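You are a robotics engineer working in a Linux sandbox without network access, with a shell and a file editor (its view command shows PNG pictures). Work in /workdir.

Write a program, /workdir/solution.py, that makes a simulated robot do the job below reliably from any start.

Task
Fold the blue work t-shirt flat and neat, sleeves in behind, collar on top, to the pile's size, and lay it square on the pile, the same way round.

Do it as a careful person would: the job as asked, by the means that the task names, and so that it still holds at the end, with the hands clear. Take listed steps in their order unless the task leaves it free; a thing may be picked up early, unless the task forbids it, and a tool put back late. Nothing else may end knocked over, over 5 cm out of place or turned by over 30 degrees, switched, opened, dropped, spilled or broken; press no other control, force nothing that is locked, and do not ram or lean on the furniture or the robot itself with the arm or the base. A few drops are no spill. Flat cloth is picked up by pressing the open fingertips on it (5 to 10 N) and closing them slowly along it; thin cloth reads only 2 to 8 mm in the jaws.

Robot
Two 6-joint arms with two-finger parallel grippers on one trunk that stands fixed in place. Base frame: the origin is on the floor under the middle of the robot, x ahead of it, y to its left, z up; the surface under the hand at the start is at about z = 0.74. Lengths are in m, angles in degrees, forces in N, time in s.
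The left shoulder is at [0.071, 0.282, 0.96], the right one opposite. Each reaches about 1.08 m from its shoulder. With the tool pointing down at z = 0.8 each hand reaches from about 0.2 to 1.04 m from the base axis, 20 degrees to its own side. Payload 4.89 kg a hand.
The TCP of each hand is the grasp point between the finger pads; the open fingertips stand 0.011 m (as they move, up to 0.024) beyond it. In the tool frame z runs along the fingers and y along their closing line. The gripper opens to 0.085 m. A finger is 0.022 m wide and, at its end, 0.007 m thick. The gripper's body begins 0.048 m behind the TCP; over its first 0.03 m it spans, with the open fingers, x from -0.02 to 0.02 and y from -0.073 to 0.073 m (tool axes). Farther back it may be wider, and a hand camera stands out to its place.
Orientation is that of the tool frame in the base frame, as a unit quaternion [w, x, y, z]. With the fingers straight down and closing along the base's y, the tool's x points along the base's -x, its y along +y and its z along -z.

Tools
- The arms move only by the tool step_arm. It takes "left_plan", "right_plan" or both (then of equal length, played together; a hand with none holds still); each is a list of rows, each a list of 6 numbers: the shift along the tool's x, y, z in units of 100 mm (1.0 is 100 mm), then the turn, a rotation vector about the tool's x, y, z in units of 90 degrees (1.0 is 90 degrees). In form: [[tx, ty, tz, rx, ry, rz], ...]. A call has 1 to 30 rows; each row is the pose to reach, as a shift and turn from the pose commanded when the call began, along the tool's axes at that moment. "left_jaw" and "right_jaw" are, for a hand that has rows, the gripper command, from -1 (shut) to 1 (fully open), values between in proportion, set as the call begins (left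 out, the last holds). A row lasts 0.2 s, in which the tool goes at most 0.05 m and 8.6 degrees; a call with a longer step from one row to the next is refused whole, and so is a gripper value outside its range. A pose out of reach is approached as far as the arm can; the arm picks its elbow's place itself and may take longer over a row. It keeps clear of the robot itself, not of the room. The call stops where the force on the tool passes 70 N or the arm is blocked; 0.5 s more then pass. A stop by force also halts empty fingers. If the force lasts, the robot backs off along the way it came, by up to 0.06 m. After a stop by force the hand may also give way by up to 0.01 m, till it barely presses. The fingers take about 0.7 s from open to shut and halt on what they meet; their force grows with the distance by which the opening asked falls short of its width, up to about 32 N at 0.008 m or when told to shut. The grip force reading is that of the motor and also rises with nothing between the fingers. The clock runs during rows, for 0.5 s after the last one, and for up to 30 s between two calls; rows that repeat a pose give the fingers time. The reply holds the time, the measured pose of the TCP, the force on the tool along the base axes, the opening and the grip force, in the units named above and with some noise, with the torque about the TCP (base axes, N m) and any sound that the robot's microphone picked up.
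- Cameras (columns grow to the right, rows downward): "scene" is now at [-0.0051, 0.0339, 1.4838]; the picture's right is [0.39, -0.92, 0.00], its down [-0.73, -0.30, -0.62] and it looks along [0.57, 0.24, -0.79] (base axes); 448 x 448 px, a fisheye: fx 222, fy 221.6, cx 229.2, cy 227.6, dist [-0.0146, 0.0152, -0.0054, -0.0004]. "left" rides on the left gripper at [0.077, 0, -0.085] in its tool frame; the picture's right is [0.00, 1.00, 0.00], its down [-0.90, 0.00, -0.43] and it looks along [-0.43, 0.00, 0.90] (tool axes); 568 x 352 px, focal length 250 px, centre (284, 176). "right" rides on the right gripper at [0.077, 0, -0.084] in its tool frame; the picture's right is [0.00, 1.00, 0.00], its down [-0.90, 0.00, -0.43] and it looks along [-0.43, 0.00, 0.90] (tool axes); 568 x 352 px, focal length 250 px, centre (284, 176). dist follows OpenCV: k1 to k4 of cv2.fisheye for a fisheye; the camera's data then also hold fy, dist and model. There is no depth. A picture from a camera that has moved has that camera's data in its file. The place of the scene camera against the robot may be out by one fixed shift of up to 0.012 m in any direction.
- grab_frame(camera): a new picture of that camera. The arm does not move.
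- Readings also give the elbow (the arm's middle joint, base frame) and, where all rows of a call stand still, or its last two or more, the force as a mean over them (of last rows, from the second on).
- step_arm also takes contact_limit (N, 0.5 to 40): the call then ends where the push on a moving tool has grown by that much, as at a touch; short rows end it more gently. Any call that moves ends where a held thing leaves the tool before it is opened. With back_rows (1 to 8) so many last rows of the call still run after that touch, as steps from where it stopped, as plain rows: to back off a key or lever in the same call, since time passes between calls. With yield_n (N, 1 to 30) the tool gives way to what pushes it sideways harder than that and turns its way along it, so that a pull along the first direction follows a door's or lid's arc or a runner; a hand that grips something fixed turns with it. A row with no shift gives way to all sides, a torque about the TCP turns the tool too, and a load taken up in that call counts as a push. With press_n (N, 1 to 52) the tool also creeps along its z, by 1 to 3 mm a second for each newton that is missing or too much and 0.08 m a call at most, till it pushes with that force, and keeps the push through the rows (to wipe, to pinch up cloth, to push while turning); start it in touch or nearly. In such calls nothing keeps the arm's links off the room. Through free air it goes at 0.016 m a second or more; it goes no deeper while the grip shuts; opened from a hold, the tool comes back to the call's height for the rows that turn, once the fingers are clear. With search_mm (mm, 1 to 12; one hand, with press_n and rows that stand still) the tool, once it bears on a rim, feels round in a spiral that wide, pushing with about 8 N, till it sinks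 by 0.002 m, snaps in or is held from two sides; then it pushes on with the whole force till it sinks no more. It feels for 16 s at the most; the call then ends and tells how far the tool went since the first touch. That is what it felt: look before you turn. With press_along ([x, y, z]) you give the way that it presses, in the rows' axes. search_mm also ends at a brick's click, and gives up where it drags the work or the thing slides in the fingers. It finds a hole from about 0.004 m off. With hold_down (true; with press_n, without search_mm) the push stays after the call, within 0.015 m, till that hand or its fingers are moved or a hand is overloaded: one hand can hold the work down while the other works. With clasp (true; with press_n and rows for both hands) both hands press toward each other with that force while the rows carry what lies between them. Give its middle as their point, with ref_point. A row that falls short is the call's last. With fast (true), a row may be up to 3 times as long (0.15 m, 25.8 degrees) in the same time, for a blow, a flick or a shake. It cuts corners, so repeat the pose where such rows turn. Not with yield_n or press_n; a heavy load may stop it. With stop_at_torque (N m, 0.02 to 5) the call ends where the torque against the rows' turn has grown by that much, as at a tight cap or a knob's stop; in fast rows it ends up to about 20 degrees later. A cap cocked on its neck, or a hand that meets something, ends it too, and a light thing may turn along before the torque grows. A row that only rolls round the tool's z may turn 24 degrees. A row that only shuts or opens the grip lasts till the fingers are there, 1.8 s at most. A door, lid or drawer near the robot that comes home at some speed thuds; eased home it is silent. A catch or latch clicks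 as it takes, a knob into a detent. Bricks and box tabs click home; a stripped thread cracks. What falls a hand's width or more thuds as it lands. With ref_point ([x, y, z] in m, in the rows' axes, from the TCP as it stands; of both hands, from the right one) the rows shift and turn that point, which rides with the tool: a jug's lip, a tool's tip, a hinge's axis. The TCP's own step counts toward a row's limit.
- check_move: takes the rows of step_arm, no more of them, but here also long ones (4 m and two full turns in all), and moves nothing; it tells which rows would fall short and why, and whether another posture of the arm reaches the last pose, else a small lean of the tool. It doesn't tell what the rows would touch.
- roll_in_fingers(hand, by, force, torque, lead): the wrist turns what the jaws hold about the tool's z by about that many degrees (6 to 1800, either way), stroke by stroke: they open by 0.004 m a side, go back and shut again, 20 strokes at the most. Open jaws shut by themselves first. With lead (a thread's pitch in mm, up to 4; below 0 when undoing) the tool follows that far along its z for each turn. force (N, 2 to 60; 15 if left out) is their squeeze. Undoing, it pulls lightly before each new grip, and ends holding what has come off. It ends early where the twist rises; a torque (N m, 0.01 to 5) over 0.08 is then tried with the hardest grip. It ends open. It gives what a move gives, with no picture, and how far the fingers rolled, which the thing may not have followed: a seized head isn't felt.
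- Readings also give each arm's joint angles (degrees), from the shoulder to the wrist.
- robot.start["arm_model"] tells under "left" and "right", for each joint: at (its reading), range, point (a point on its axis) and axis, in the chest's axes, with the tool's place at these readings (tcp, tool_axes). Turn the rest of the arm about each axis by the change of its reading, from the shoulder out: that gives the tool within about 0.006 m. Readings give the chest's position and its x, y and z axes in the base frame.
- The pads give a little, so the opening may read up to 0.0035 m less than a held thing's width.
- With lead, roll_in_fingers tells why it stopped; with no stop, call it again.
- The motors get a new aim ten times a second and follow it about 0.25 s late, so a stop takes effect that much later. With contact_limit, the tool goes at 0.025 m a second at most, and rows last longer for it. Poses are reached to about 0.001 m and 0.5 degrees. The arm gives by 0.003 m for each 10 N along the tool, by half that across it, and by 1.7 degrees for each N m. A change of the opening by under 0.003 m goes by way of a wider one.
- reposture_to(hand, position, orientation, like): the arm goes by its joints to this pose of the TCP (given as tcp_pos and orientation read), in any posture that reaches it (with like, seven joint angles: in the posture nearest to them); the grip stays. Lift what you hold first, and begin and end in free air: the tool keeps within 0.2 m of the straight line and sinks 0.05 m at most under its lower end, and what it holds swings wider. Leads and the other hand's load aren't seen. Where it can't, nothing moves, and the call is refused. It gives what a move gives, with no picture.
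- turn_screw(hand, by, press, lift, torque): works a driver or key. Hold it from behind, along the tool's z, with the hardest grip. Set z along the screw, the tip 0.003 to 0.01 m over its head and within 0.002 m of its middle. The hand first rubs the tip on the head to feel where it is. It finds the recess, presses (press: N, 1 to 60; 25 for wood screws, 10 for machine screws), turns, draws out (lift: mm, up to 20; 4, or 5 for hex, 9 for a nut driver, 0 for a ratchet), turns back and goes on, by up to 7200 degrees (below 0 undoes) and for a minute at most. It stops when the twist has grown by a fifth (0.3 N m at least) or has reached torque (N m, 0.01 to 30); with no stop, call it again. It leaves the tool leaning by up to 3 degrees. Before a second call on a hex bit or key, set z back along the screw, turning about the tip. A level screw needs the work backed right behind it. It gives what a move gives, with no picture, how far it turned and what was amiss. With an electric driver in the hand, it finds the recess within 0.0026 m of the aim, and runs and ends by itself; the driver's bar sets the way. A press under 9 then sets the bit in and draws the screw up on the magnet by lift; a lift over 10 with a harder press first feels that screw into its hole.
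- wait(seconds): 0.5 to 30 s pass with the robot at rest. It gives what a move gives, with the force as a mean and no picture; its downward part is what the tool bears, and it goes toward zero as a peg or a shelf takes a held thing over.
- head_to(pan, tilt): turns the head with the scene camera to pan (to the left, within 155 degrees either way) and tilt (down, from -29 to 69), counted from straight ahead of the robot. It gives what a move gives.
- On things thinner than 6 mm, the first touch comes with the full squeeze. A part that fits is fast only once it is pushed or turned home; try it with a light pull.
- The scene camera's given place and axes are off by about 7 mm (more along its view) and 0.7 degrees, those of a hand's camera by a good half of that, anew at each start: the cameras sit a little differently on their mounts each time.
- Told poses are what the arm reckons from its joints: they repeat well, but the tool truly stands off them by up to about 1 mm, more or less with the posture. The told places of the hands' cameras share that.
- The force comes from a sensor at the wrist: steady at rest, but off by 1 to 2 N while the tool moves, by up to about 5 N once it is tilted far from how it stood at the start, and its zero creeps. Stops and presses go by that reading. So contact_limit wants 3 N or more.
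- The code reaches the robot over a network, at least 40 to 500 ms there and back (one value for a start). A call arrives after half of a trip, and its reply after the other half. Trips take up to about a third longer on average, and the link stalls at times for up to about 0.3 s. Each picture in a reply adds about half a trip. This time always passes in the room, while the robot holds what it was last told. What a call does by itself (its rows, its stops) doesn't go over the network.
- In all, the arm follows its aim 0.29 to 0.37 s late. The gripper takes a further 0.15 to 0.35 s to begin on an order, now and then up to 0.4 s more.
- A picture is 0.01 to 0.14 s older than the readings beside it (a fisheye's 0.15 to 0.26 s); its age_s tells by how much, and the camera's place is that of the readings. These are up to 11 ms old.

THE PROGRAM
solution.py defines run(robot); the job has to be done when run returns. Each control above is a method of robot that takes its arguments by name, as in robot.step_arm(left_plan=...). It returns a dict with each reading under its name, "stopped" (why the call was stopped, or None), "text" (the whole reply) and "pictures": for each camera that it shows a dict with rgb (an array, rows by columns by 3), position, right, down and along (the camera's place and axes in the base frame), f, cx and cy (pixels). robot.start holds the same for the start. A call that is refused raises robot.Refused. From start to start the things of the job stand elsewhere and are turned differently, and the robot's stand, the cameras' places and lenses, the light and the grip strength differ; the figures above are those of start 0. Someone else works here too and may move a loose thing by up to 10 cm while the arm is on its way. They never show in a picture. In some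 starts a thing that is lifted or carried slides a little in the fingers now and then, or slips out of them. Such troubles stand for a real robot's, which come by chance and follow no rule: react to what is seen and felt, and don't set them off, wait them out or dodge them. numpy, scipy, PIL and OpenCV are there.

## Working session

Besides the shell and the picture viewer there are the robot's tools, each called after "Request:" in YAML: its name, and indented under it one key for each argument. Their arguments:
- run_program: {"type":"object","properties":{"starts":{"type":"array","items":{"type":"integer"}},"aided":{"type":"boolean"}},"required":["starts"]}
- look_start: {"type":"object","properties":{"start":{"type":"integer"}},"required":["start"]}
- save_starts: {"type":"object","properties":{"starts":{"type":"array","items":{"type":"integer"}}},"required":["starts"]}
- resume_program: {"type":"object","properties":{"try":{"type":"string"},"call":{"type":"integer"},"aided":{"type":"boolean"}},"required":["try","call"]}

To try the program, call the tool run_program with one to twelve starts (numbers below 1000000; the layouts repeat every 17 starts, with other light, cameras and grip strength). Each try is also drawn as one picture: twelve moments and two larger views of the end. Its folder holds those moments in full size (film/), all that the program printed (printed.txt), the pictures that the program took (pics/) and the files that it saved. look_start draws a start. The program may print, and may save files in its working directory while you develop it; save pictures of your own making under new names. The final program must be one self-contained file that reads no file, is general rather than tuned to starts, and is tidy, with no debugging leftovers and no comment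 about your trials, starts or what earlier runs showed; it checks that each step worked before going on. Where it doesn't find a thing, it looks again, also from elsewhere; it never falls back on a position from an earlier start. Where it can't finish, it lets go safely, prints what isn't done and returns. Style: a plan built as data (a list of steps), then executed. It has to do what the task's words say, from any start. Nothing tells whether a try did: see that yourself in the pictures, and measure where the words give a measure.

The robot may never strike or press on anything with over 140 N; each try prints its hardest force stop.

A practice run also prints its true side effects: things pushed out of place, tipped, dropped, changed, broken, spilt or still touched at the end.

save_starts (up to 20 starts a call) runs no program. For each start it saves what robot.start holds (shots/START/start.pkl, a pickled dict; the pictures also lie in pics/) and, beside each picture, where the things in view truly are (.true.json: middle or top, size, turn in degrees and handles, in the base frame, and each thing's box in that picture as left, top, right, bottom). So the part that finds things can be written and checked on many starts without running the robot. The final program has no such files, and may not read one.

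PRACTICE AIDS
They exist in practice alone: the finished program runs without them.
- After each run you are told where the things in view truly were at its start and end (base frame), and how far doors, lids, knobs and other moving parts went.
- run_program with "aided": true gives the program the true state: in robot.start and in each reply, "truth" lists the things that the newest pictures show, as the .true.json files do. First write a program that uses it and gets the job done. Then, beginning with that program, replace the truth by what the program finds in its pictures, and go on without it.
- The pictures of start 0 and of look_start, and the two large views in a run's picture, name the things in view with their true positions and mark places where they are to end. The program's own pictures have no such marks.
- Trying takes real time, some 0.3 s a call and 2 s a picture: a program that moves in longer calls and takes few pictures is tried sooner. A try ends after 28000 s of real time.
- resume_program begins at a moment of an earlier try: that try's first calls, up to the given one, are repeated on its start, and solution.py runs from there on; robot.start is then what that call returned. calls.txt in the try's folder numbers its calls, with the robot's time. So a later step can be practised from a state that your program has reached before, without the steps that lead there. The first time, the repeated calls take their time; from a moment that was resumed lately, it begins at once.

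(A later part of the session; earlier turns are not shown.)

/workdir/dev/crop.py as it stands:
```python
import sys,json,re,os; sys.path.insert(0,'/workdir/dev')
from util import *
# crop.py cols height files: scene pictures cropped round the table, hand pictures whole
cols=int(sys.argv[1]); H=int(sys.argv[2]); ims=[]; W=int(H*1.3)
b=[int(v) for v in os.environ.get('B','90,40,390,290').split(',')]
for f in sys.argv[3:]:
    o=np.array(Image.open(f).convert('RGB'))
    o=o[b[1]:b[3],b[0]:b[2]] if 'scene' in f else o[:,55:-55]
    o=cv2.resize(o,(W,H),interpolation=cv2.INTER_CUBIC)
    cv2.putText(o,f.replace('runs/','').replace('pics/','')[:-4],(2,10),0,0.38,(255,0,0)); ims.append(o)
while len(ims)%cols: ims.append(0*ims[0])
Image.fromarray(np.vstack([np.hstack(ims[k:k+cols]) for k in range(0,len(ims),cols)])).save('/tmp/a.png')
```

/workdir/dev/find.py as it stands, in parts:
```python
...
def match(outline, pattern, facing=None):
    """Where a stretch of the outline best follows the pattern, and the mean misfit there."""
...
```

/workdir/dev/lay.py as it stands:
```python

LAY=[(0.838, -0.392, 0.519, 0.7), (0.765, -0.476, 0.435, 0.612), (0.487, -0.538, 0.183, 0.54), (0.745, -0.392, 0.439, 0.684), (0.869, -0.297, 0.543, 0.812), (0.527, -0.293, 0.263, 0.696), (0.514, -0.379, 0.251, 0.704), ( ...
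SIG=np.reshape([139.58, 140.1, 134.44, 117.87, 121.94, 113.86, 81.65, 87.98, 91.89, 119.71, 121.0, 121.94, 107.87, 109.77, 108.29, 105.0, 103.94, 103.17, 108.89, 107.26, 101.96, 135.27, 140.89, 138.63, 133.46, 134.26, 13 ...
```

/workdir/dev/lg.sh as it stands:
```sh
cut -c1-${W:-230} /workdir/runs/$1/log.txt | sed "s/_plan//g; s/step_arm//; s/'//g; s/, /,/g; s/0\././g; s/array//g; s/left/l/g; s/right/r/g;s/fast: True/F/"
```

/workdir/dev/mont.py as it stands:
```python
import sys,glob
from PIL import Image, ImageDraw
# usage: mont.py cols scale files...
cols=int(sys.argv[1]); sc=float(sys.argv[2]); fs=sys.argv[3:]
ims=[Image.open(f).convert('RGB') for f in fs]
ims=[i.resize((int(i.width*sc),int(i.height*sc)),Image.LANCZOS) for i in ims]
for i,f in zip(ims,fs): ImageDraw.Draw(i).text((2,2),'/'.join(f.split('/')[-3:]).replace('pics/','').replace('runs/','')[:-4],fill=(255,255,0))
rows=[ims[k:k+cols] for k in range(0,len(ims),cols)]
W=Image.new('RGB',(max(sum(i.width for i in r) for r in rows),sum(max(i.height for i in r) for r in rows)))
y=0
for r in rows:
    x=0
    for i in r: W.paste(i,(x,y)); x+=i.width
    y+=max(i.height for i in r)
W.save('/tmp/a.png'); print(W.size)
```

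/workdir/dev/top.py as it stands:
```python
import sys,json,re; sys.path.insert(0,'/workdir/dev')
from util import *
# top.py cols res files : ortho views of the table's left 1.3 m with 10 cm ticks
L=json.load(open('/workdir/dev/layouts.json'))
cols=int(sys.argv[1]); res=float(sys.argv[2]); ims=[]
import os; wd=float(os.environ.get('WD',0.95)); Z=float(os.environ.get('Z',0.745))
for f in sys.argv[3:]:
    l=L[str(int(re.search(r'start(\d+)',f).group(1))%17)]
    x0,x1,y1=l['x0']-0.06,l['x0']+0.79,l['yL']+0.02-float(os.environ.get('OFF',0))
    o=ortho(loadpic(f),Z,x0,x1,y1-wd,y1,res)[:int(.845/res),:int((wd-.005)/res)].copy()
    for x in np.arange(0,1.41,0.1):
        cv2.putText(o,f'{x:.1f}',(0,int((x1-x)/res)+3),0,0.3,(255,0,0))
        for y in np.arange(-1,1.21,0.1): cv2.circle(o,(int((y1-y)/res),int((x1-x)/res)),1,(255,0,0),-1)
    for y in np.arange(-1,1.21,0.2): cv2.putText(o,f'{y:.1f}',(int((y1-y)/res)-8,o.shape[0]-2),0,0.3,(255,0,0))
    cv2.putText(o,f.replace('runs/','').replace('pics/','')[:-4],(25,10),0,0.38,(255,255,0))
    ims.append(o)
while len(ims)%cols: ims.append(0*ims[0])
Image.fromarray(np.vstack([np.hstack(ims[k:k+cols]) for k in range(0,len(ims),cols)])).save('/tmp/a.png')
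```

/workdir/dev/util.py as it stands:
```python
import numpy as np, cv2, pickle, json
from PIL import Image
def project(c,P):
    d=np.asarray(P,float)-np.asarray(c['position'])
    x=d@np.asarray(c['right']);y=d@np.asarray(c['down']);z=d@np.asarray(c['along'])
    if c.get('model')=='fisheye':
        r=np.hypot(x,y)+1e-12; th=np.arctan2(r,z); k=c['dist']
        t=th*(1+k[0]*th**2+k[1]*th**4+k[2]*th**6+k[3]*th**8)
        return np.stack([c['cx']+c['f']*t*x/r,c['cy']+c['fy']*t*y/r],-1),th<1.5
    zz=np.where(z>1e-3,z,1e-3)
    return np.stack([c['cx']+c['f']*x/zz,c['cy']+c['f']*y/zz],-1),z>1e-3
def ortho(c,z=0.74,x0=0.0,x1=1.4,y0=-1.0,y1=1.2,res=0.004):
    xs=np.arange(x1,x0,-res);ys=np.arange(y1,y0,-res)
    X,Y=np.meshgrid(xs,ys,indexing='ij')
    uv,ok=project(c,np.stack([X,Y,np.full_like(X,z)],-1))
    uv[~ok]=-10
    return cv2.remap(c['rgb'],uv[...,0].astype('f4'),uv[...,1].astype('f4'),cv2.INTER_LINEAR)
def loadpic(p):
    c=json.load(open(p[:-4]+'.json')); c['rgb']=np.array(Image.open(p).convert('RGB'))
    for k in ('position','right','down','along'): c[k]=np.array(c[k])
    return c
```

Request:
run_program:
  starts: [2,5,6,10,11,15,0,13]
  aided: true

```text
start 2: the program ran to its end; ended at 110 s after 69 calls; force stops 0; side effects: work tee is still touched; picture: runs/014_start2/film.png
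truly, at the start (base frame, m): blue work t-shirt middle [0.408, -0.195, 0.781], its own corners (two of the hem, then the upper outer ends) [[0.283, -0.127, 0.742], [0.411, -0.177, 0.741], [0.309, -0.254, 0.743], [0.354, -0.105, 0.741]], the middle of its top edge [0.544, -0.229, 0.749], 13% lying open; folded work t-shirt middle [0.487, -0.538, 0.769], turned -84.0 degrees; folded work t-shirt middle [0.492, -0.54, 0.749], turned -87.0 degrees
truly, at the end (base frame, m): blue work t-shirt middle [0.608, 0.165, 0.757], its own corners (two of the hem, then the upper outer ends) [[0.236, 0.289, 0.742], [0.356, 0.005, 0.821], [0.777, -0.027, 0.741], [0.699, 0.35, 0.741]], the middle of its top edge [0.863, 0.196, 0.742], 72% lying open
68 FAIL pinch the shoulder on the first fold line Trouble('the shirt does not lie face up') []

start 5: the program ran to its end; ended at 208 s after 116 calls; force stops 0; side effects: none; picture: runs/014_start5/film.png
truly, at the start (base frame, m): blue work t-shirt middle [0.415, -0.04, 0.781], its own corners (two of the hem, then the upper outer ends) [[0.275, -0.014, 0.742], [0.413, -0.022, 0.741], [0.34, -0.127, 0.743], [0.336, 0.029, 0.741]], the middle of its top edge [0.555, -0.03, 0.749], 13% lying open; folded work t-shirt middle [0.527, -0.293, 0.769], turned -77.0 degrees; folded work t-shirt middle [0.531, -0.294, 0.749], turned -80.0 degrees
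truly, at the end (base frame, m): blue work t-shirt middle [0.525, -0.288, 0.797], its own corners (two of the hem, then the upper outer ends) [[0.573, -0.134, 0.775], [0.585, -0.371, 0.781], [0.621, -0.372, 0.796], [0.605, -0.203, 0.788]], the middle of its top edge [0.709, -0.251, 0.781], 34% lying open; folded work t-shirt middle [0.527, -0.293, 0.769], turned -77.0 degrees; folded work t-shirt middle [0.531, -0.294, 0.749], turned -80.0 degrees
done 116

start 6: the program ran to its end; ended at 201 s after 118 calls; force stops 0; side effects: none; picture: runs/014_start6/film.png
truly, at the start (base frame, m): blue work t-shirt middle [0.527, 0.036, 0.781], its own corners (two of the hem, then the upper outer ends) [[0.398, 0.096, 0.742], [0.53, 0.054, 0.741], [0.433, -0.03, 0.743], [0.468, 0.123, 0.741]], the middle of its top edge [0.665, 0.011, 0.749], 13% lying open; folded work t-shirt middle [0.514, -0.379, 0.769], turned -104.0 degrees; folded work t-shirt middle [0.515, -0.382, 0.749], turned -107.0 degrees
truly, at the end (base frame, m): blue work t-shirt middle [0.504, -0.388, 0.795], its own corners (two of the hem, then the upper outer ends) [[0.657, -0.324, 0.781], [0.537, -0.473, 0.781], [0.562, -0.503, 0.794], [0.638, -0.315, 0.788]], the middle of its top edge [0.675, -0.472, 0.804], 32% lying open; folded work t-shirt middle [0.514, -0.379, 0.769], turned -104.0 degrees; folded work t-shirt middle [0.515, -0.382, 0.749], turned -107.0 degrees
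done 118

start 10: the program ran to its end; ended at 162 s after 87 calls; force stops 0; side effects: work tee is still touched; picture: runs/014_start10/film.png
truly, at the start (base frame, m): blue work t-shirt middle [0.501, 0.043, 0.781], its own corners (two of the hem, then the upper outer ends) [[0.368, 0.093, 0.742], [0.503, 0.061, 0.741], [0.412, -0.029, 0.743], [0.436, 0.125, 0.741]], the middle of its top edge [0.64, 0.028, 0.749], 13% lying open; folded work t-shirt middle [0.491, -0.289, 0.769], turned -92.0 degrees; folded work t-shirt middle [0.496, -0.3, 0.749], turned -95.0 degrees
truly, at the end (base frame, m): blue work t-shirt middle [0.74, 0.282, 0.757], its own corners (two of the hem, then the upper outer ends) [[0.608, 0.074, 0.741], [0.813, -0.087, 0.75], [0.595, 0.348, 0.742], [0.704, 0.365, 0.755]], the middle of its top edge [0.858, 0.518, 0.755], 35% lying open; folded work t-shirt middle [0.491, -0.289, 0.769], turned -92.0 degrees; folded work t-shirt middle [0.496, -0.3, 0.749], turned -95.0 degrees
86 FAIL open the shirt out Trouble('the hem does not come to lie open') []

start 11: the program ran to its end; ended at 183 s after 108 calls; force stops 0; side effects: none; picture: runs/014_start11/film.png
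truly, at the start (base frame, m): blue work t-shirt middle [0.564, 0.065, 0.781], its own corners (two of the hem, then the upper outer ends) [[0.436, 0.127, 0.742], [0.567, 0.083, 0.741], [0.469, 0.001, 0.743], [0.506, 0.153, 0.741]], the middle of its top edge [0.701, 0.038, 0.749], 13% lying open; folded work t-shirt middle [0.608, -0.291, 0.769], turned -89.0 degrees; folded work t-shirt middle [0.614, -0.299, 0.749], turned -92.0 degrees
truly, at the end (base frame, m): blue work t-shirt middle [0.605, -0.295, 0.797], its own corners (two of the hem, then the upper outer ends) [[0.653, -0.179, 0.783], [0.655, -0.413, 0.781], [0.666, -0.425, 0.781], [0.692, -0.243, 0.796]], the middle of its top edge [0.78, -0.3, 0.786], 32% lying open; folded work t-shirt middle [0.608, -0.291, 0.769], turned -89.0 degrees; folded work t-shirt middle [0.614, -0.299, 0.749], turned -92.0 degrees
done 108

start 15: the program ran to its end; ended at 187 s after 113 calls; force stops 0; side effects: none; picture: runs/014_start15/film.png
truly, at the start (base frame, m): blue work t-shirt middle [0.478, -0.057, 0.781], its own corners (two of the hem, then the upper outer ends) [[0.338, -0.034, 0.742], [0.476, -0.039, 0.741], [0.405, -0.145, 0.743], [0.398, 0.011, 0.741]], the middle of its top edge [0.617, -0.044, 0.749], 13% lying open; folded work t-shirt middle [0.512, -0.346, 0.769], turned -70.0 degrees; folded work t-shirt middle [0.516, -0.355, 0.749], turned -73.0 degrees
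truly, at the end (base frame, m): blue work t-shirt middle [0.507, -0.342, 0.793], its own corners (two of the hem, then the upper outer ends) [[0.557, -0.198, 0.781], [0.63, -0.442, 0.782], [0.604, -0.404, 0.783], [0.552, -0.232, 0.788]], the middle of its top edge [0.67, -0.295, 0.806], 34% lying open; folded work t-shirt middle [0.512, -0.346, 0.769], turned -70.0 degrees; folded work t-shirt middle [0.516, -0.355, 0.749], turned -73.0 degrees
done 113

start 0: the program ran to its end; ended at 184 s after 97 calls; force stops 0; side effects: work tee is still touched; picture: runs/014_start0/film.png
truly, at the start (base frame, m): blue work t-shirt middle [0.715, 0.051, 0.781], its own corners (two of the hem, then the upper outer ends) [[0.584, 0.108, 0.742], [0.717, 0.069, 0.741], [0.622, -0.017, 0.743], [0.654, 0.136, 0.741]], the middle of its top edge [0.853, 0.029, 0.749], 13% lying open; folded work t-shirt middle [0.838, -0.392, 0.769], turned -73.0 degrees; folded work t-shirt middle [0.842, -0.399, 0.749], turned -76.0 degrees
truly, at the end (base frame, m): blue work t-shirt middle [0.928, 0.122, 0.749], its own corners (two of the hem, then the upper outer ends) [[0.58, 0.291, 0.744], [0.807, -0.093, 0.754], [1.076, -0.08, 0.751], [1.064, 0.484, 0.756]], the middle of its top edge [0.883, 0.152, 0.746], 54% lying open; folded work t-shirt middle [0.838, -0.392, 0.769], turned -73.0 degrees
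96 FAIL open the shirt out Trouble('the hem does not come to lie open') []

start 13: the program ran to its end; ended at 165 s after 104 calls; force stops 0; side effects: work tee is still touched; picture: runs/014_start13/film.png
truly, at the start (base frame, m): blue work t-shirt middle [0.714, -0.026, 0.781], its own corners (two of the hem, then the upper outer ends) [[0.571, -0.016, 0.742], [0.709, -0.008, 0.741], [0.648, -0.121, 0.743], [0.627, 0.034, 0.741]], the middle of its top edge [0.851, -0.001, 0.749], 13% lying open; folded work t-shirt middle [0.777, -0.33, 0.769], turned -80.0 degrees; folded work t-shirt middle [0.782, -0.329, 0.749], turned -82.0 degrees
truly, at the end (base frame, m): blue work t-shirt middle [0.617, 0.172, 0.971], its own corners (two of the hem, then the upper outer ends) [[0.491, 0.117, 0.779], [0.804, 0.135, 0.902], [0.778, 0.187, 0.857], [0.591, 0.142, 0.856]], the middle of its top edge [0.49, 0.224, 0.808], 10% lying open
103 FAIL fold the shirt onto the pile Trouble('the arms find no free way') ['carry', 'go']
```

```bash
cd /workdir; rm -f /tmp/a.png; python3 dev/mont.py 2 1.3 $(for s in 5 6 11 15; do ls runs/014_start$s/pics/*_right.png | tail -1; done)
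```

```text
(1476, 914)
```

View /tmp/a.png

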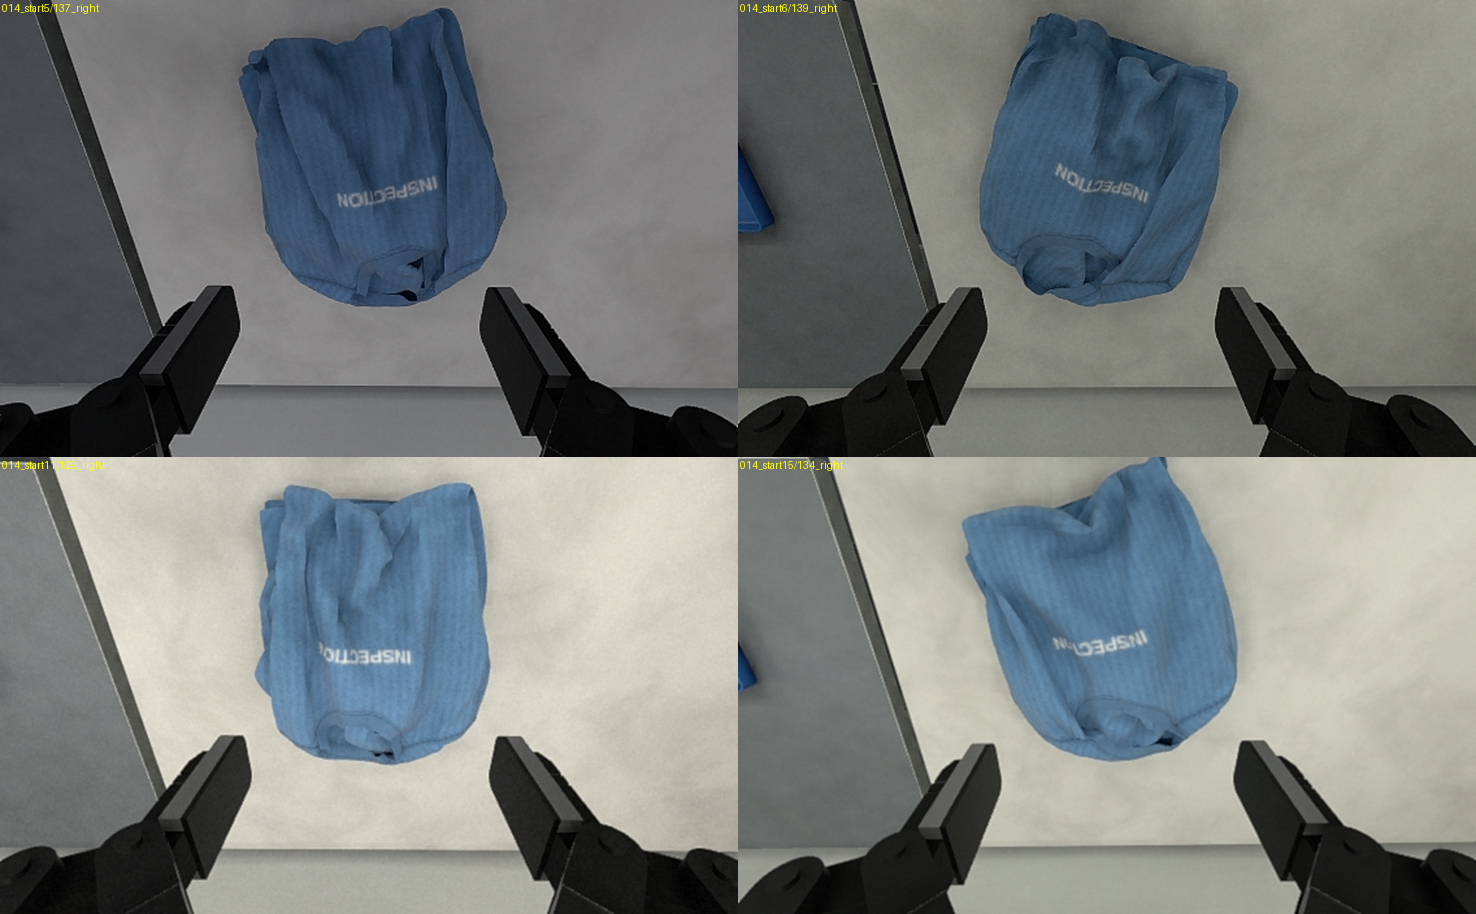

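```bash
cd /workdir; cat > dev/pk.py <<'E'
# pk.py "step words" camera index runs... : picture files of a step
import sys,re,glob,os
def pics(run):
    step='';out=[]
    for l in open(f'/workdir/runs/{run}/log.txt'):
        if l.startswith('##'): step=l[3:].strip()
        m=re.match(r"(\d+) .* grab_frame \{'camera': '(\w+)'",l)
        if m: out.append((step,m.group(2),int(m.group(1))))
    fs=sorted(f for f in glob.glob(f'/workdir/runs/{run}/pics/*.png') if not os.path.basename(f).startswith('000'))[-len(out):]
    return [(s,c,n,f[9:]) for (s,c,n),f in zip(out,fs)]
if __name__=='__main__':
    runs=[os.path.basename(r) for a in sys.argv[2:] for r in sorted(glob.glob('/workdir/runs/'+a))]
    for spec in sys.argv[1].split(','):
        w,cam,k=spec.split(':')
        for r in runs:
            L=[f for s,c,n,f in pics(r) if w in s and c[0]==cam]
            try: print(*(L if k=='*' else [L[int(k)]]))
            except IndexError: pass
E
rm -f /tmp/a.png; python3 dev/top.py 5 0.003 $(python3 dev/pk.py "the shoulder:l:0,second fold:l:0,cross fold:l:0" 014_start{5,6,11,15,13})
```

```text
(no output)
```

View /tmp/a.png

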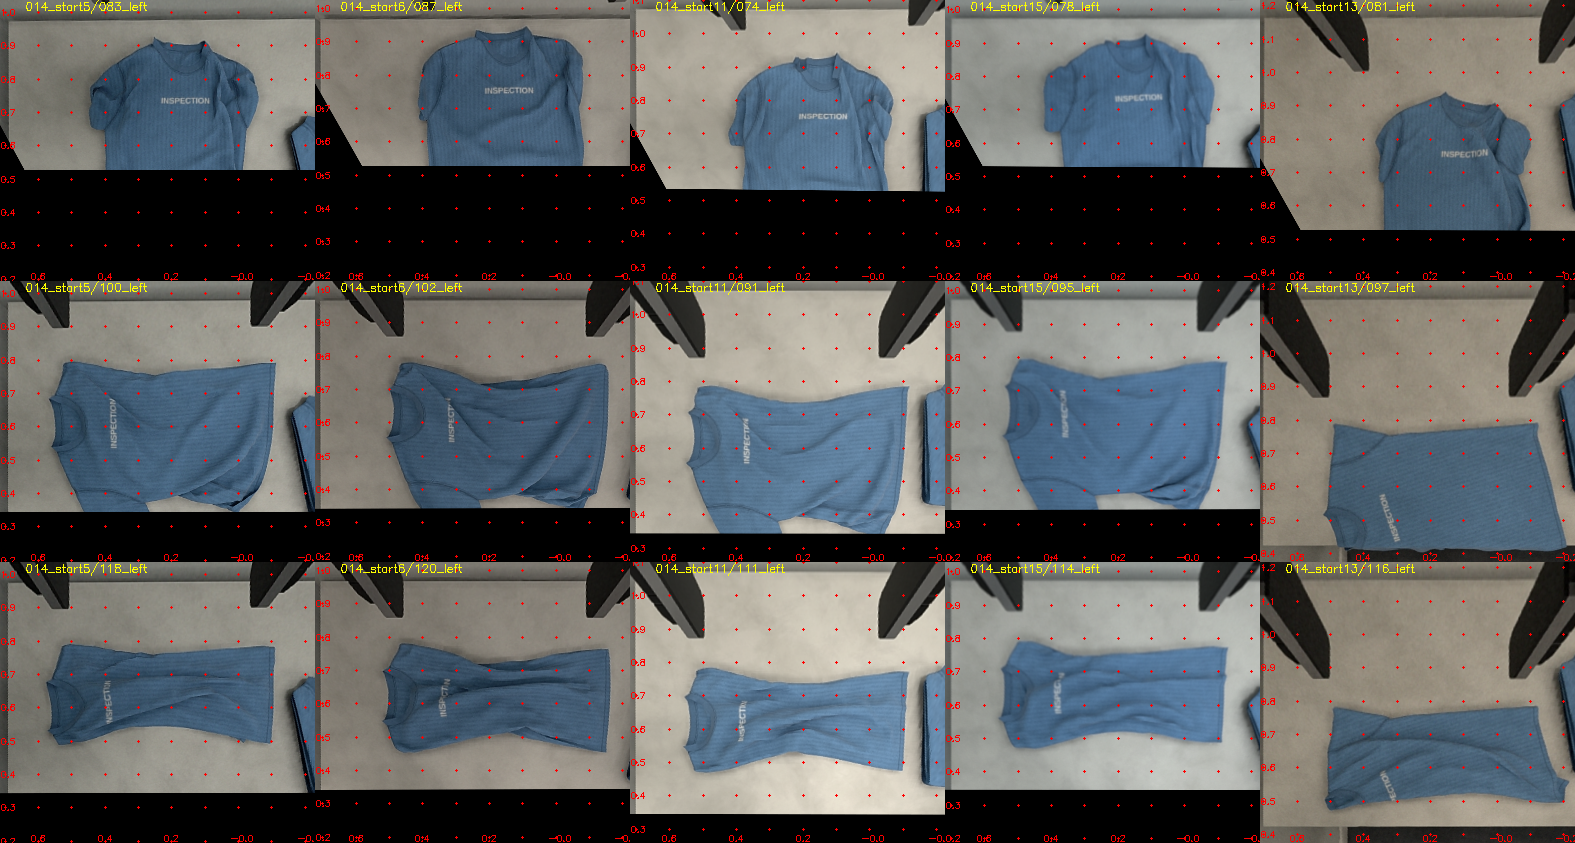

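```bash
cd /workdir; for s in 11 13; do W=170 sh dev/lg.sh 014_start$s | sed -n '/## fold the first/,$p' | grep -v "grab_frame\|jaw: -.18" | head -$((s==11?29:5)); done; rm -f /tmp/a.png; B=110,50,370,260 python3 dev/crop.py 4 300 $(python3 dev/pk.py "first side:s:0,second side:s:0,onto:s:*" 014_start{11,15}) $(python3 dev/pk.py "first side:s:0,second side:s:1" 014_start13)
```

```text
## fold the first side in behind
67 [986r 119.2s]  {r: 27,l: 27} l:[.31,.492,1.24] F[.1,.0,-1.0] w.002 r:[.31,-.098,1.24] F[.4,.1,-.6] w.002 
69 [1027r 123.8s]  {r: 14,l: 14} l:[.78,.492,.776] F[-.4,-.1,.0] w.0023 r:[.78,-.097,.775] F[-.5,-.4,.2] w.002 
70 [1058r 126.1s]  {l: 1,l_jaw: -.06,r: 1,r_jaw: -.06} l:[.78,.491,.775] F[.4,1.3,-.2] w.0399 r:[.78,-.098,.77
71 [1068r 127.2s]  {r: 2,l: 2} l:[.78,.492,.854] F[.1,.8,-.7] w.0403 r:[.78,-.098,.855] F[-.2,-.7,-.4] w.0399 
## pinch the second fold line
72 [1069r 129.3s]  {F,r: 6,l: 6,l_jaw: 1.0} l:[.527,.241,1.26] F[.4,.6,-.4] w.0851 r:[.45,-.45,1.14] F[.6,
77 [1078r 133.3s]  {r: 4,l: 4} l:[.476,.493,.78] F[.4,.2,-.5] w.0353 r:[.483,-.072,.779] F[.2,-.3,.2] w.0353 
78 [1087r 134.4s]  {r: 2,l: 2} l:[.476,.493,.765] F[-1.2,-.6,5.3] w.0353 r:[.483,-.072,.765] F[.0,-.7,3.7] w.0356 
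79 [1099r 135.3s]  {r: 1,l: 1} l:[.476,.493,.765] F[.2,.7,2.1] w.0353 r:[.483,-.072,.765] F[-.8,-.1,6.2] w.0356 
80 [1112r 136.2s]  {r: 1,l: 1} l:[.476,.493,.765] F[-.4,-.1,4.9] w.0353 r:[.483,-.072,.765] F[-.5,-.4,5.4] w.0356 
81 [1202r 142.0s]  {l: 1,l_jaw: -1.0,r: 1,r_jaw: -1.0} l:[.476,.493,.766] F[-8.5,-5.3,42.2] w.0036 r:[.482,-.072,.
## fold the second side in behind
82 [1256r 144.9s]  {r: 11,l: 11} l:[.696,.502,.99] F[.9,.4,-.8] w.0036 r:[.703,-.075,.99] F[-.1,.0,-.5] w.0026 
84 [1296r 147.3s]  {r: 8,l: 8} l:[.479,.5,.776] F[1.5,.6,.2] w.0036 r:[.486,-.077,.775] F[.5,-.2,.2] w.0026 
86 [1311r 148.8s]  {l: 1,l_jaw: -.06,r: 1,r_jaw: -.06} l:[.479,.499,.776] F[1.0,1.1,-.1] w.0403 r:[.486,-.078,.
87 [1314r 149.9s]  {r: 2,l: 2} l:[.479,.499,.855] F[.6,.2,-.5] w.0403 r:[.486,-.077,.855] F[.4,-.3,-.4] w.0396 
## pinch the cross fold
88 [1316r 151.8s]  {F,r: 6,r_jaw: 1.0,l: 6} l:[.45,.45,1.14] F[.3,.4,-.4] w.0403 r:[.512,-.294,1.24] F[.0,
90 [1320r 154.7s]  {F,r: 4,l: 4,l_jaw: 1.0} l:[.526,.242,1.26] F[.2,.3,-.4] w.0851 r:[.449,-.45,1.14] F[.2,
92 [1323r 157.2s]  {F,r: 7,r_jaw: -.06,l: 7,l_jaw: -.06} l:[.53,.197,.863] F[-.5,.7,.2] w.0399 r:[.71
95 [1339r 159.1s]  {r: 4,l: 4} l:[.548,.197,.78] F[.0,.0,.1] w.0399 r:[.718,.195,.78] F[.5,.0,.2] w.0403 
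96 [1357r 16.2s]  {r: 2,l: 2} l:[.548,.196,.766] F[-.6,1.5,4.8] w.0403 r:[.718,.195,.767] F[-1.0,-.9,4.5] w.0403 
97 [1515r 165.9s]  {l: 1,l_jaw: -1.0,r: 1,r_jaw: -1.0} l:[.548,.196,.767] F[.8,.4,6.8] w.0043 r:[.718,.196,.769]
## fold the shirt onto the pile
98 [1619r 168.8s]  {r: 11,l: 11} l:[.545,.196,1.184] F[.9,.7,-1.9] w.004 r:[.72,.195,1.184] F[.4,.8,-.7] w.004 
100 [1752r 173.5s]  {r: 19,l: 19} l:[.779,-.207,1.184] F[.6,1.1,-.2] w.004 r:[.779,-.381,1.184] F[.2,1.1,-1.0] w.0036 
102 [1818r 177.3s]  {r: 13,l: 13} l:[.42,-.208,.815] F[1.0,.1,.6] w.004 r:[.421,-.381,.815] F[.8,-1.3,.8] w.0033 
104 [1845r 178.9s]  {l: 1,l_jaw: -.06,r: 1,r_jaw: -.06} l:[.42,-.207,.815] F[.4,.9,-.5] w.0399 r:[.42,-.381,.
## fold the first side in behind
72 [1014r 121.0s]  {r: 28,l: 28} l:[.31,.475,1.239] F[-.6,-1.5,.0] w.0036 r:[.31,-.114,1.24] F[.9,1.9,-1.0] w.0029 
74 [1049r 124.6s]  {r: 14,l: 14} l:[.779,.475,.775] F[-1.7,-1.4,1.5] w.0036 r:[.779,-.115,.776] F[-.8,1.9,-1.0] w.0029 
75 [1071r 126.1s]  {l: 1,l_jaw: -.06,r: 1,r_jaw: -.06} l:[.78,.475,.775] F[-.2,-.2,.5] w.0396 r:[.78,-.115,.7
76 [1083r 127.4s]  {r: 2,l: 2} l:[.78,.476,.856] F[-.1,-.2,.5] w.0396 r:[.78,-.114,.855] F[.7,.8,-.6] w.0396 
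```

View /tmp/a.png

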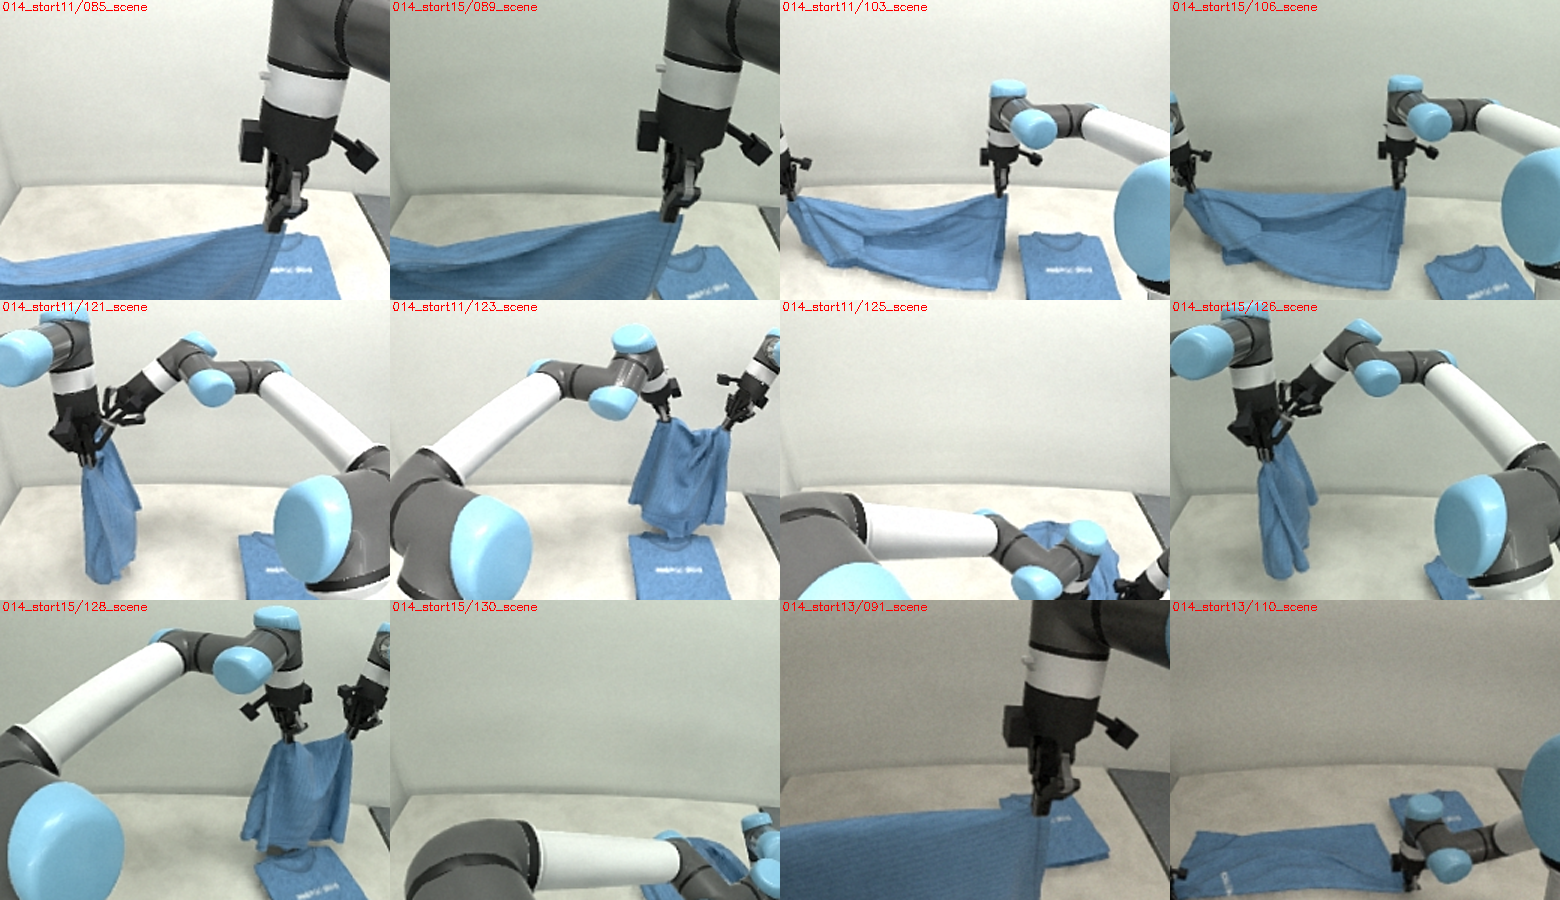

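```bash
cd /workdir; rm -f /tmp/a.png; python3 dev/top.py 7 0.0043 $(python3 dev/pk.py "open the:s:*" 014_start{0,10,2,5,6,11,13,15} | python3 -c "
import sys
for l in sys.stdin: print(*l.split()[::2])"); for s in 0 10; do W=200 sh dev/lg.sh 014_start$s | sed -n '/## pinch a corner/,$p' | grep "scene\|jaw: -1" | head -9; done
```

```text
6 [10r 5.6s] grab_frame {camera: scene} taken ([[.584,.108,.742],[.717,.069,.741],[.622,-.017,.743],[.654,.136,.741]],[.853,.029,.749],.13,.881)
14 [107r 23.6s]  {l: 1,l_jaw: -1.0} l:[.599,.097,.767] F[-.3,-1.6,9.3] w.006 
25 [378r 5.7s]  {r: 1,r_jaw: -1.0} r:[.768,.164,.766] F[-2.4,-.7,1.1] w.0048 
39 [587r 74.0s] grab_frame {camera: scene} taken ([[1.018,.496,.765],[.808,.178,.746],[1.053,-.173,.768],[.638,.291,.745]],[.751,-.063,.745],.57,.789)
42 [619r 78.0s] grab_frame {camera: scene} taken ([[1.023,.505,.75],[.808,.178,.746],[1.053,-.173,.768],[.638,.291,.745]],[.751,-.063,.745],.58,.788)
50 [743r 92.5s]  {l: 1,l_jaw: -1.0} l:[.656,.286,.766] F[.6,.2,9.4] w.0032 
54 [875r 103.6s] grab_frame {camera: scene} taken ([[.58,.299,.742],[.741,-.128,.747],[1.013,-.14,.741],[1.011,.481,.775]],[.868,.18,.746],.62,.789)
57 [915r 107.6s] grab_frame {camera: scene} taken ([[.58,.299,.742],[.741,-.128,.747],[1.013,-.14,.741],[1.018,.486,.77]],[.868,.18,.746],.62,.789)
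65 [1033r 121.8s]  {l: 1,l_jaw: -1.0} l:[.602,.268,.767] F[1.0,.4,7.5] w.0036 
6 [10r 4.9s] grab_frame {camera: scene} taken ([[.368,.093,.742],[.503,.061,.741],[.412,-.029,.743],[.436,.125,.741]],[.64,.028,.749],.13,.881)
13 [102r 21.0s]  {l: 1,l_jaw: -1.0} l:[.387,.081,.768] F[.0,-1.1,7.8] w.0044 
24 [350r 46.0s]  {r: 1,r_jaw: -1.0} r:[.57,.252,.766] F[-1.1,-1.8,8.9] w.0037 
28 [479r 56.0s] grab_frame {camera: scene} taken ([[.827,.398,.765],[.616,.185,.754],[.882,.095,.748],[.817,.46,.76]],[.588,.204,.746],.24,.838)
31 [527r 59.6s] grab_frame {camera: scene} taken ([[.854,.402,.782],[.615,.185,.754],[.882,.095,.748],[.818,.465,.752]],[.588,.204,.746],.24,.838)
39 [693r 75.7s]  {l: 1,l_jaw: -1.0} l:[.6,.273,.767] F[.2,.1,9.7] w.0041 
46 [842r 89.5s] grab_frame {camera: scene} taken ([[.49,.19,.741],[.613,.032,.741],[.817,.041,.763],[.629,.471,.75]],[.821,.412,.764],.57,.788)
49 [882r 93.3s] grab_frame {camera: scene} taken ([[.49,.19,.741],[.613,.032,.741],[.824,.045,.762],[.629,.471,.75]],[.82,.415,.761],.58,.783)
56 [1020r 108.8s]  {r: 1,r_jaw: -1.0} r:[.411,.198,.769] F[-1.3,-1.0,9.1] w.0063 
```

View /tmp/a.png

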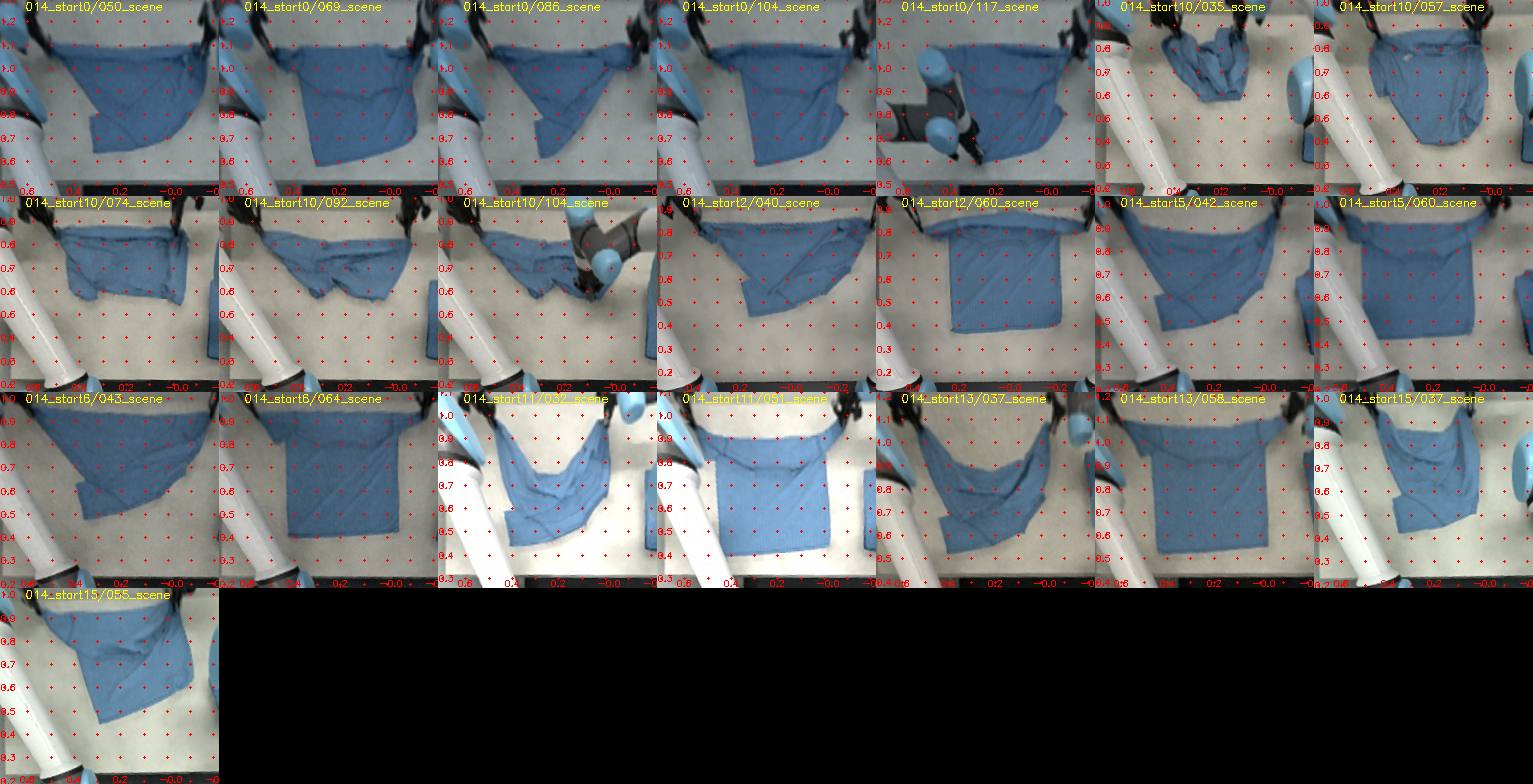

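```bash
cd /workdir; cat > dev/ten.py <<'E'
import sys,re,numpy as np
for run in sys.argv[1:]:
    print(run,end=': ')
    for l in open(f'/workdir/runs/{run}/log.txt'):
        if l.startswith('##'): print('|',end=' ')
        m=re.findall(r"[lr]:(\[.*?\]) F(\[.*?\]) w([\d.]+)",l)
        if len(m)==2 and max(float(x[2]) for x in m)<0.015:
            (p,f),(q,g)=[(np.array(eval(x[0])),np.array(eval(x[1]))) for x in m]
            if p[2]<0.772: continue
            d=p-q; w=np.linalg.norm(d); print(f"{w*100:.1f}:{(g-f)@d/w/2:.1f}",end=' ')
    print()
E
python3 dev/ten.py 014_start{0,2,5,6,10,11,13,15}; for s in 0 2 5 6 10 11 13 15; do grep "jaw': -1.0" runs/014_start$s/log.txt | grep -o "F\[[^]]*\]" | awk -F, '{printf "%d ", $3}'; echo; done; grep -n "##" -A1 runs/014_start11/log.txt | cut -c1-50 | grep -v "^--" | paste - - 
```

```text
014_start0: | | | | | 26.7:0.1 30.2:0.3 33.6:0.1 37.0:0.1 40.4:0.5 43.8:0.2 47.0:0.6 50.5:0.3 54.0:0.5 57.4:0.6 60.7:0.6 64.2:1.1 63.1:-0.4 56.4:0.2 59.8:0.9 58.9:-0.8 56.7:0.5 60.2:1.2 59.3:-1.1 53.7:0.5 57.1:0.6 60.4:1.2 59.5:-0.8 
014_start2: | | | | | 45.3:0.5 48.8:0.4 52.2:0.9 55.6:0.7 59.0:0.9 62.3:0.6 65.8:0.6 69.2:0.9 72.6:1.3 71.5:0.1 60.1:0.7 63.4:0.9 66.8:1.0 70.2:1.5 69.1:0.6 | | 35.6:-0.7 35.5:1.0 | 
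014_start5: | | | | | 46.3:0.3 49.7:0.5 53.2:0.4 56.5:0.7 59.9:0.5 63.3:0.2 66.7:0.9 65.8:-0.7 60.0:0.2 63.4:0.9 62.4:-0.0 | | 35.8:-0.2 35.8:1.4 | | 59.0:0.2 59.0:0.3 | | 59.7:0.3 59.7:0.2 | | 18.2:0.8 18.3:0.4 18.3:-0.2 | 
014_start6: | | | | | 48.0:0.3 51.5:0.1 54.9:0.2 58.1:0.7 61.6:0.6 65.0:0.3 68.3:0.2 71.7:0.6 75.1:0.9 74.2:-0.1 59.9:0.4 63.3:0.9 66.6:0.6 70.0:1.4 69.1:-0.1 | | 35.7:1.5 35.6:0.4 | | 58.9:0.4 59.0:-0.1 | | 58.0:-0.2 58.0:-0.3 | | 17.7:0.1 17.8:0.3 17.8:-0.1 | 
014_start10: | | | | | 24.7:-0.2 28.0:0.5 27.0:-0.2 29.3:-0.0 32.7:0.2 36.1:0.3 39.4:0.5 42.8:1.7 41.8:0.7 50.5:0.7 53.7:1.3 52.6:-0.5 60.1:0.6 63.4:1.1 62.4:0.2 
014_start11: | | | | | 45.1:0.1 48.5:0.7 47.5:-0.5 60.0:0.2 63.4:0.8 62.3:-0.1 | | 35.4:0.3 35.5:0.9 | | 59.0:0.1 58.9:-0.1 | | 57.7:-0.2 57.7:-0.4 | | 17.5:0.3 17.4:0.0 17.3:-0.7 | 
014_start13: | | | | | 45.4:0.1 48.7:0.1 52.0:0.5 55.5:0.8 54.5:0.1 60.0:0.2 63.3:0.6 66.7:0.8 70.1:0.9 69.1:0.3 | | 35.5:-0.5 35.5:1.1 | | 58.9:1.7 59.0:1.7 | | 66.0:0.3 66.0:0.6 | | 21.1:-0.2 
014_start15: | | | | | 23.5:-0.1 26.9:0.2 30.3:0.3 33.8:0.2 37.1:0.3 40.5:0.6 39.6:-0.6 54.2:-0.3 57.6:0.4 56.6:-0.1 | | 34.0:-1.9 34.0:0.8 | | 59.0:0.7 59.0:0.1 | | 57.8:0.1 57.9:-0.2 | | 19.4:0.9 19.6:-0.8 19.5:-0.4 | 
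9 10 9 7 6 7 
7 7 7 6 6 
8 8 9 3 8 6 7 7 9 6 
8 7 7 20 3 5 6 7 11 7 
7 8 9 9 11 10 
10 5 7 10 7 5 42 2 6 5 
8 8 7 8 5 9 58 6 9 5 
9 10 8 6 7 5 8 7 13 9 
1:## find the table and the pile	2-1 [1r 1.1s] head_to {'pan': np.float64(1.42), 't
7:## pinch a corner of the shirt	8-6 [8r 3.9s] grab_frame {'camera': 'scene'} taken
17:## let the shirt hang out	18-15 [129r 21.1s] step_arm {'left_plan': 30} l:[0
20:## pinch the corner that hung lowest	21-17 [157r 24.1s] step_arm {'fast': True, 'right_
28:## open the shirt out	29-24 [269r 35.9s] step_arm {'right_plan': 16, 'le
50:## pinch the hem	51-45 [644r 75.0s] step_arm {'fast': True, 'right_
60:## lay the shirt out face up	61-54 [774r 93.5s] step_arm {'right_plan': 25, 'le
66:## pinch the shoulder on the first fold line	67-59 [862r 103.8s] step_arm {'fast': True, 'left_
75:## fold the first side in behind	76-67 [986r 119.2s] step_arm {'right_plan': 27, 'l
81:## pinch the second fold line	82-72 [1069r 129.3s] step_arm {'fast': True, 'righ
92:## fold the second side in behind	93-82 [1256r 144.9s] step_arm {'right_plan': 11, '
99:## pinch the cross fold	100-88 [1316r 151.8s] step_arm {'fast': True, 'rig
110:## fold the shirt onto the pile	111-98 [1619r 168.8s] step_arm {'right_plan': 11, 
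119:## check the folded shirt	120-106 [1862r 182.3s] step_arm {'fast': True, 'ri
```

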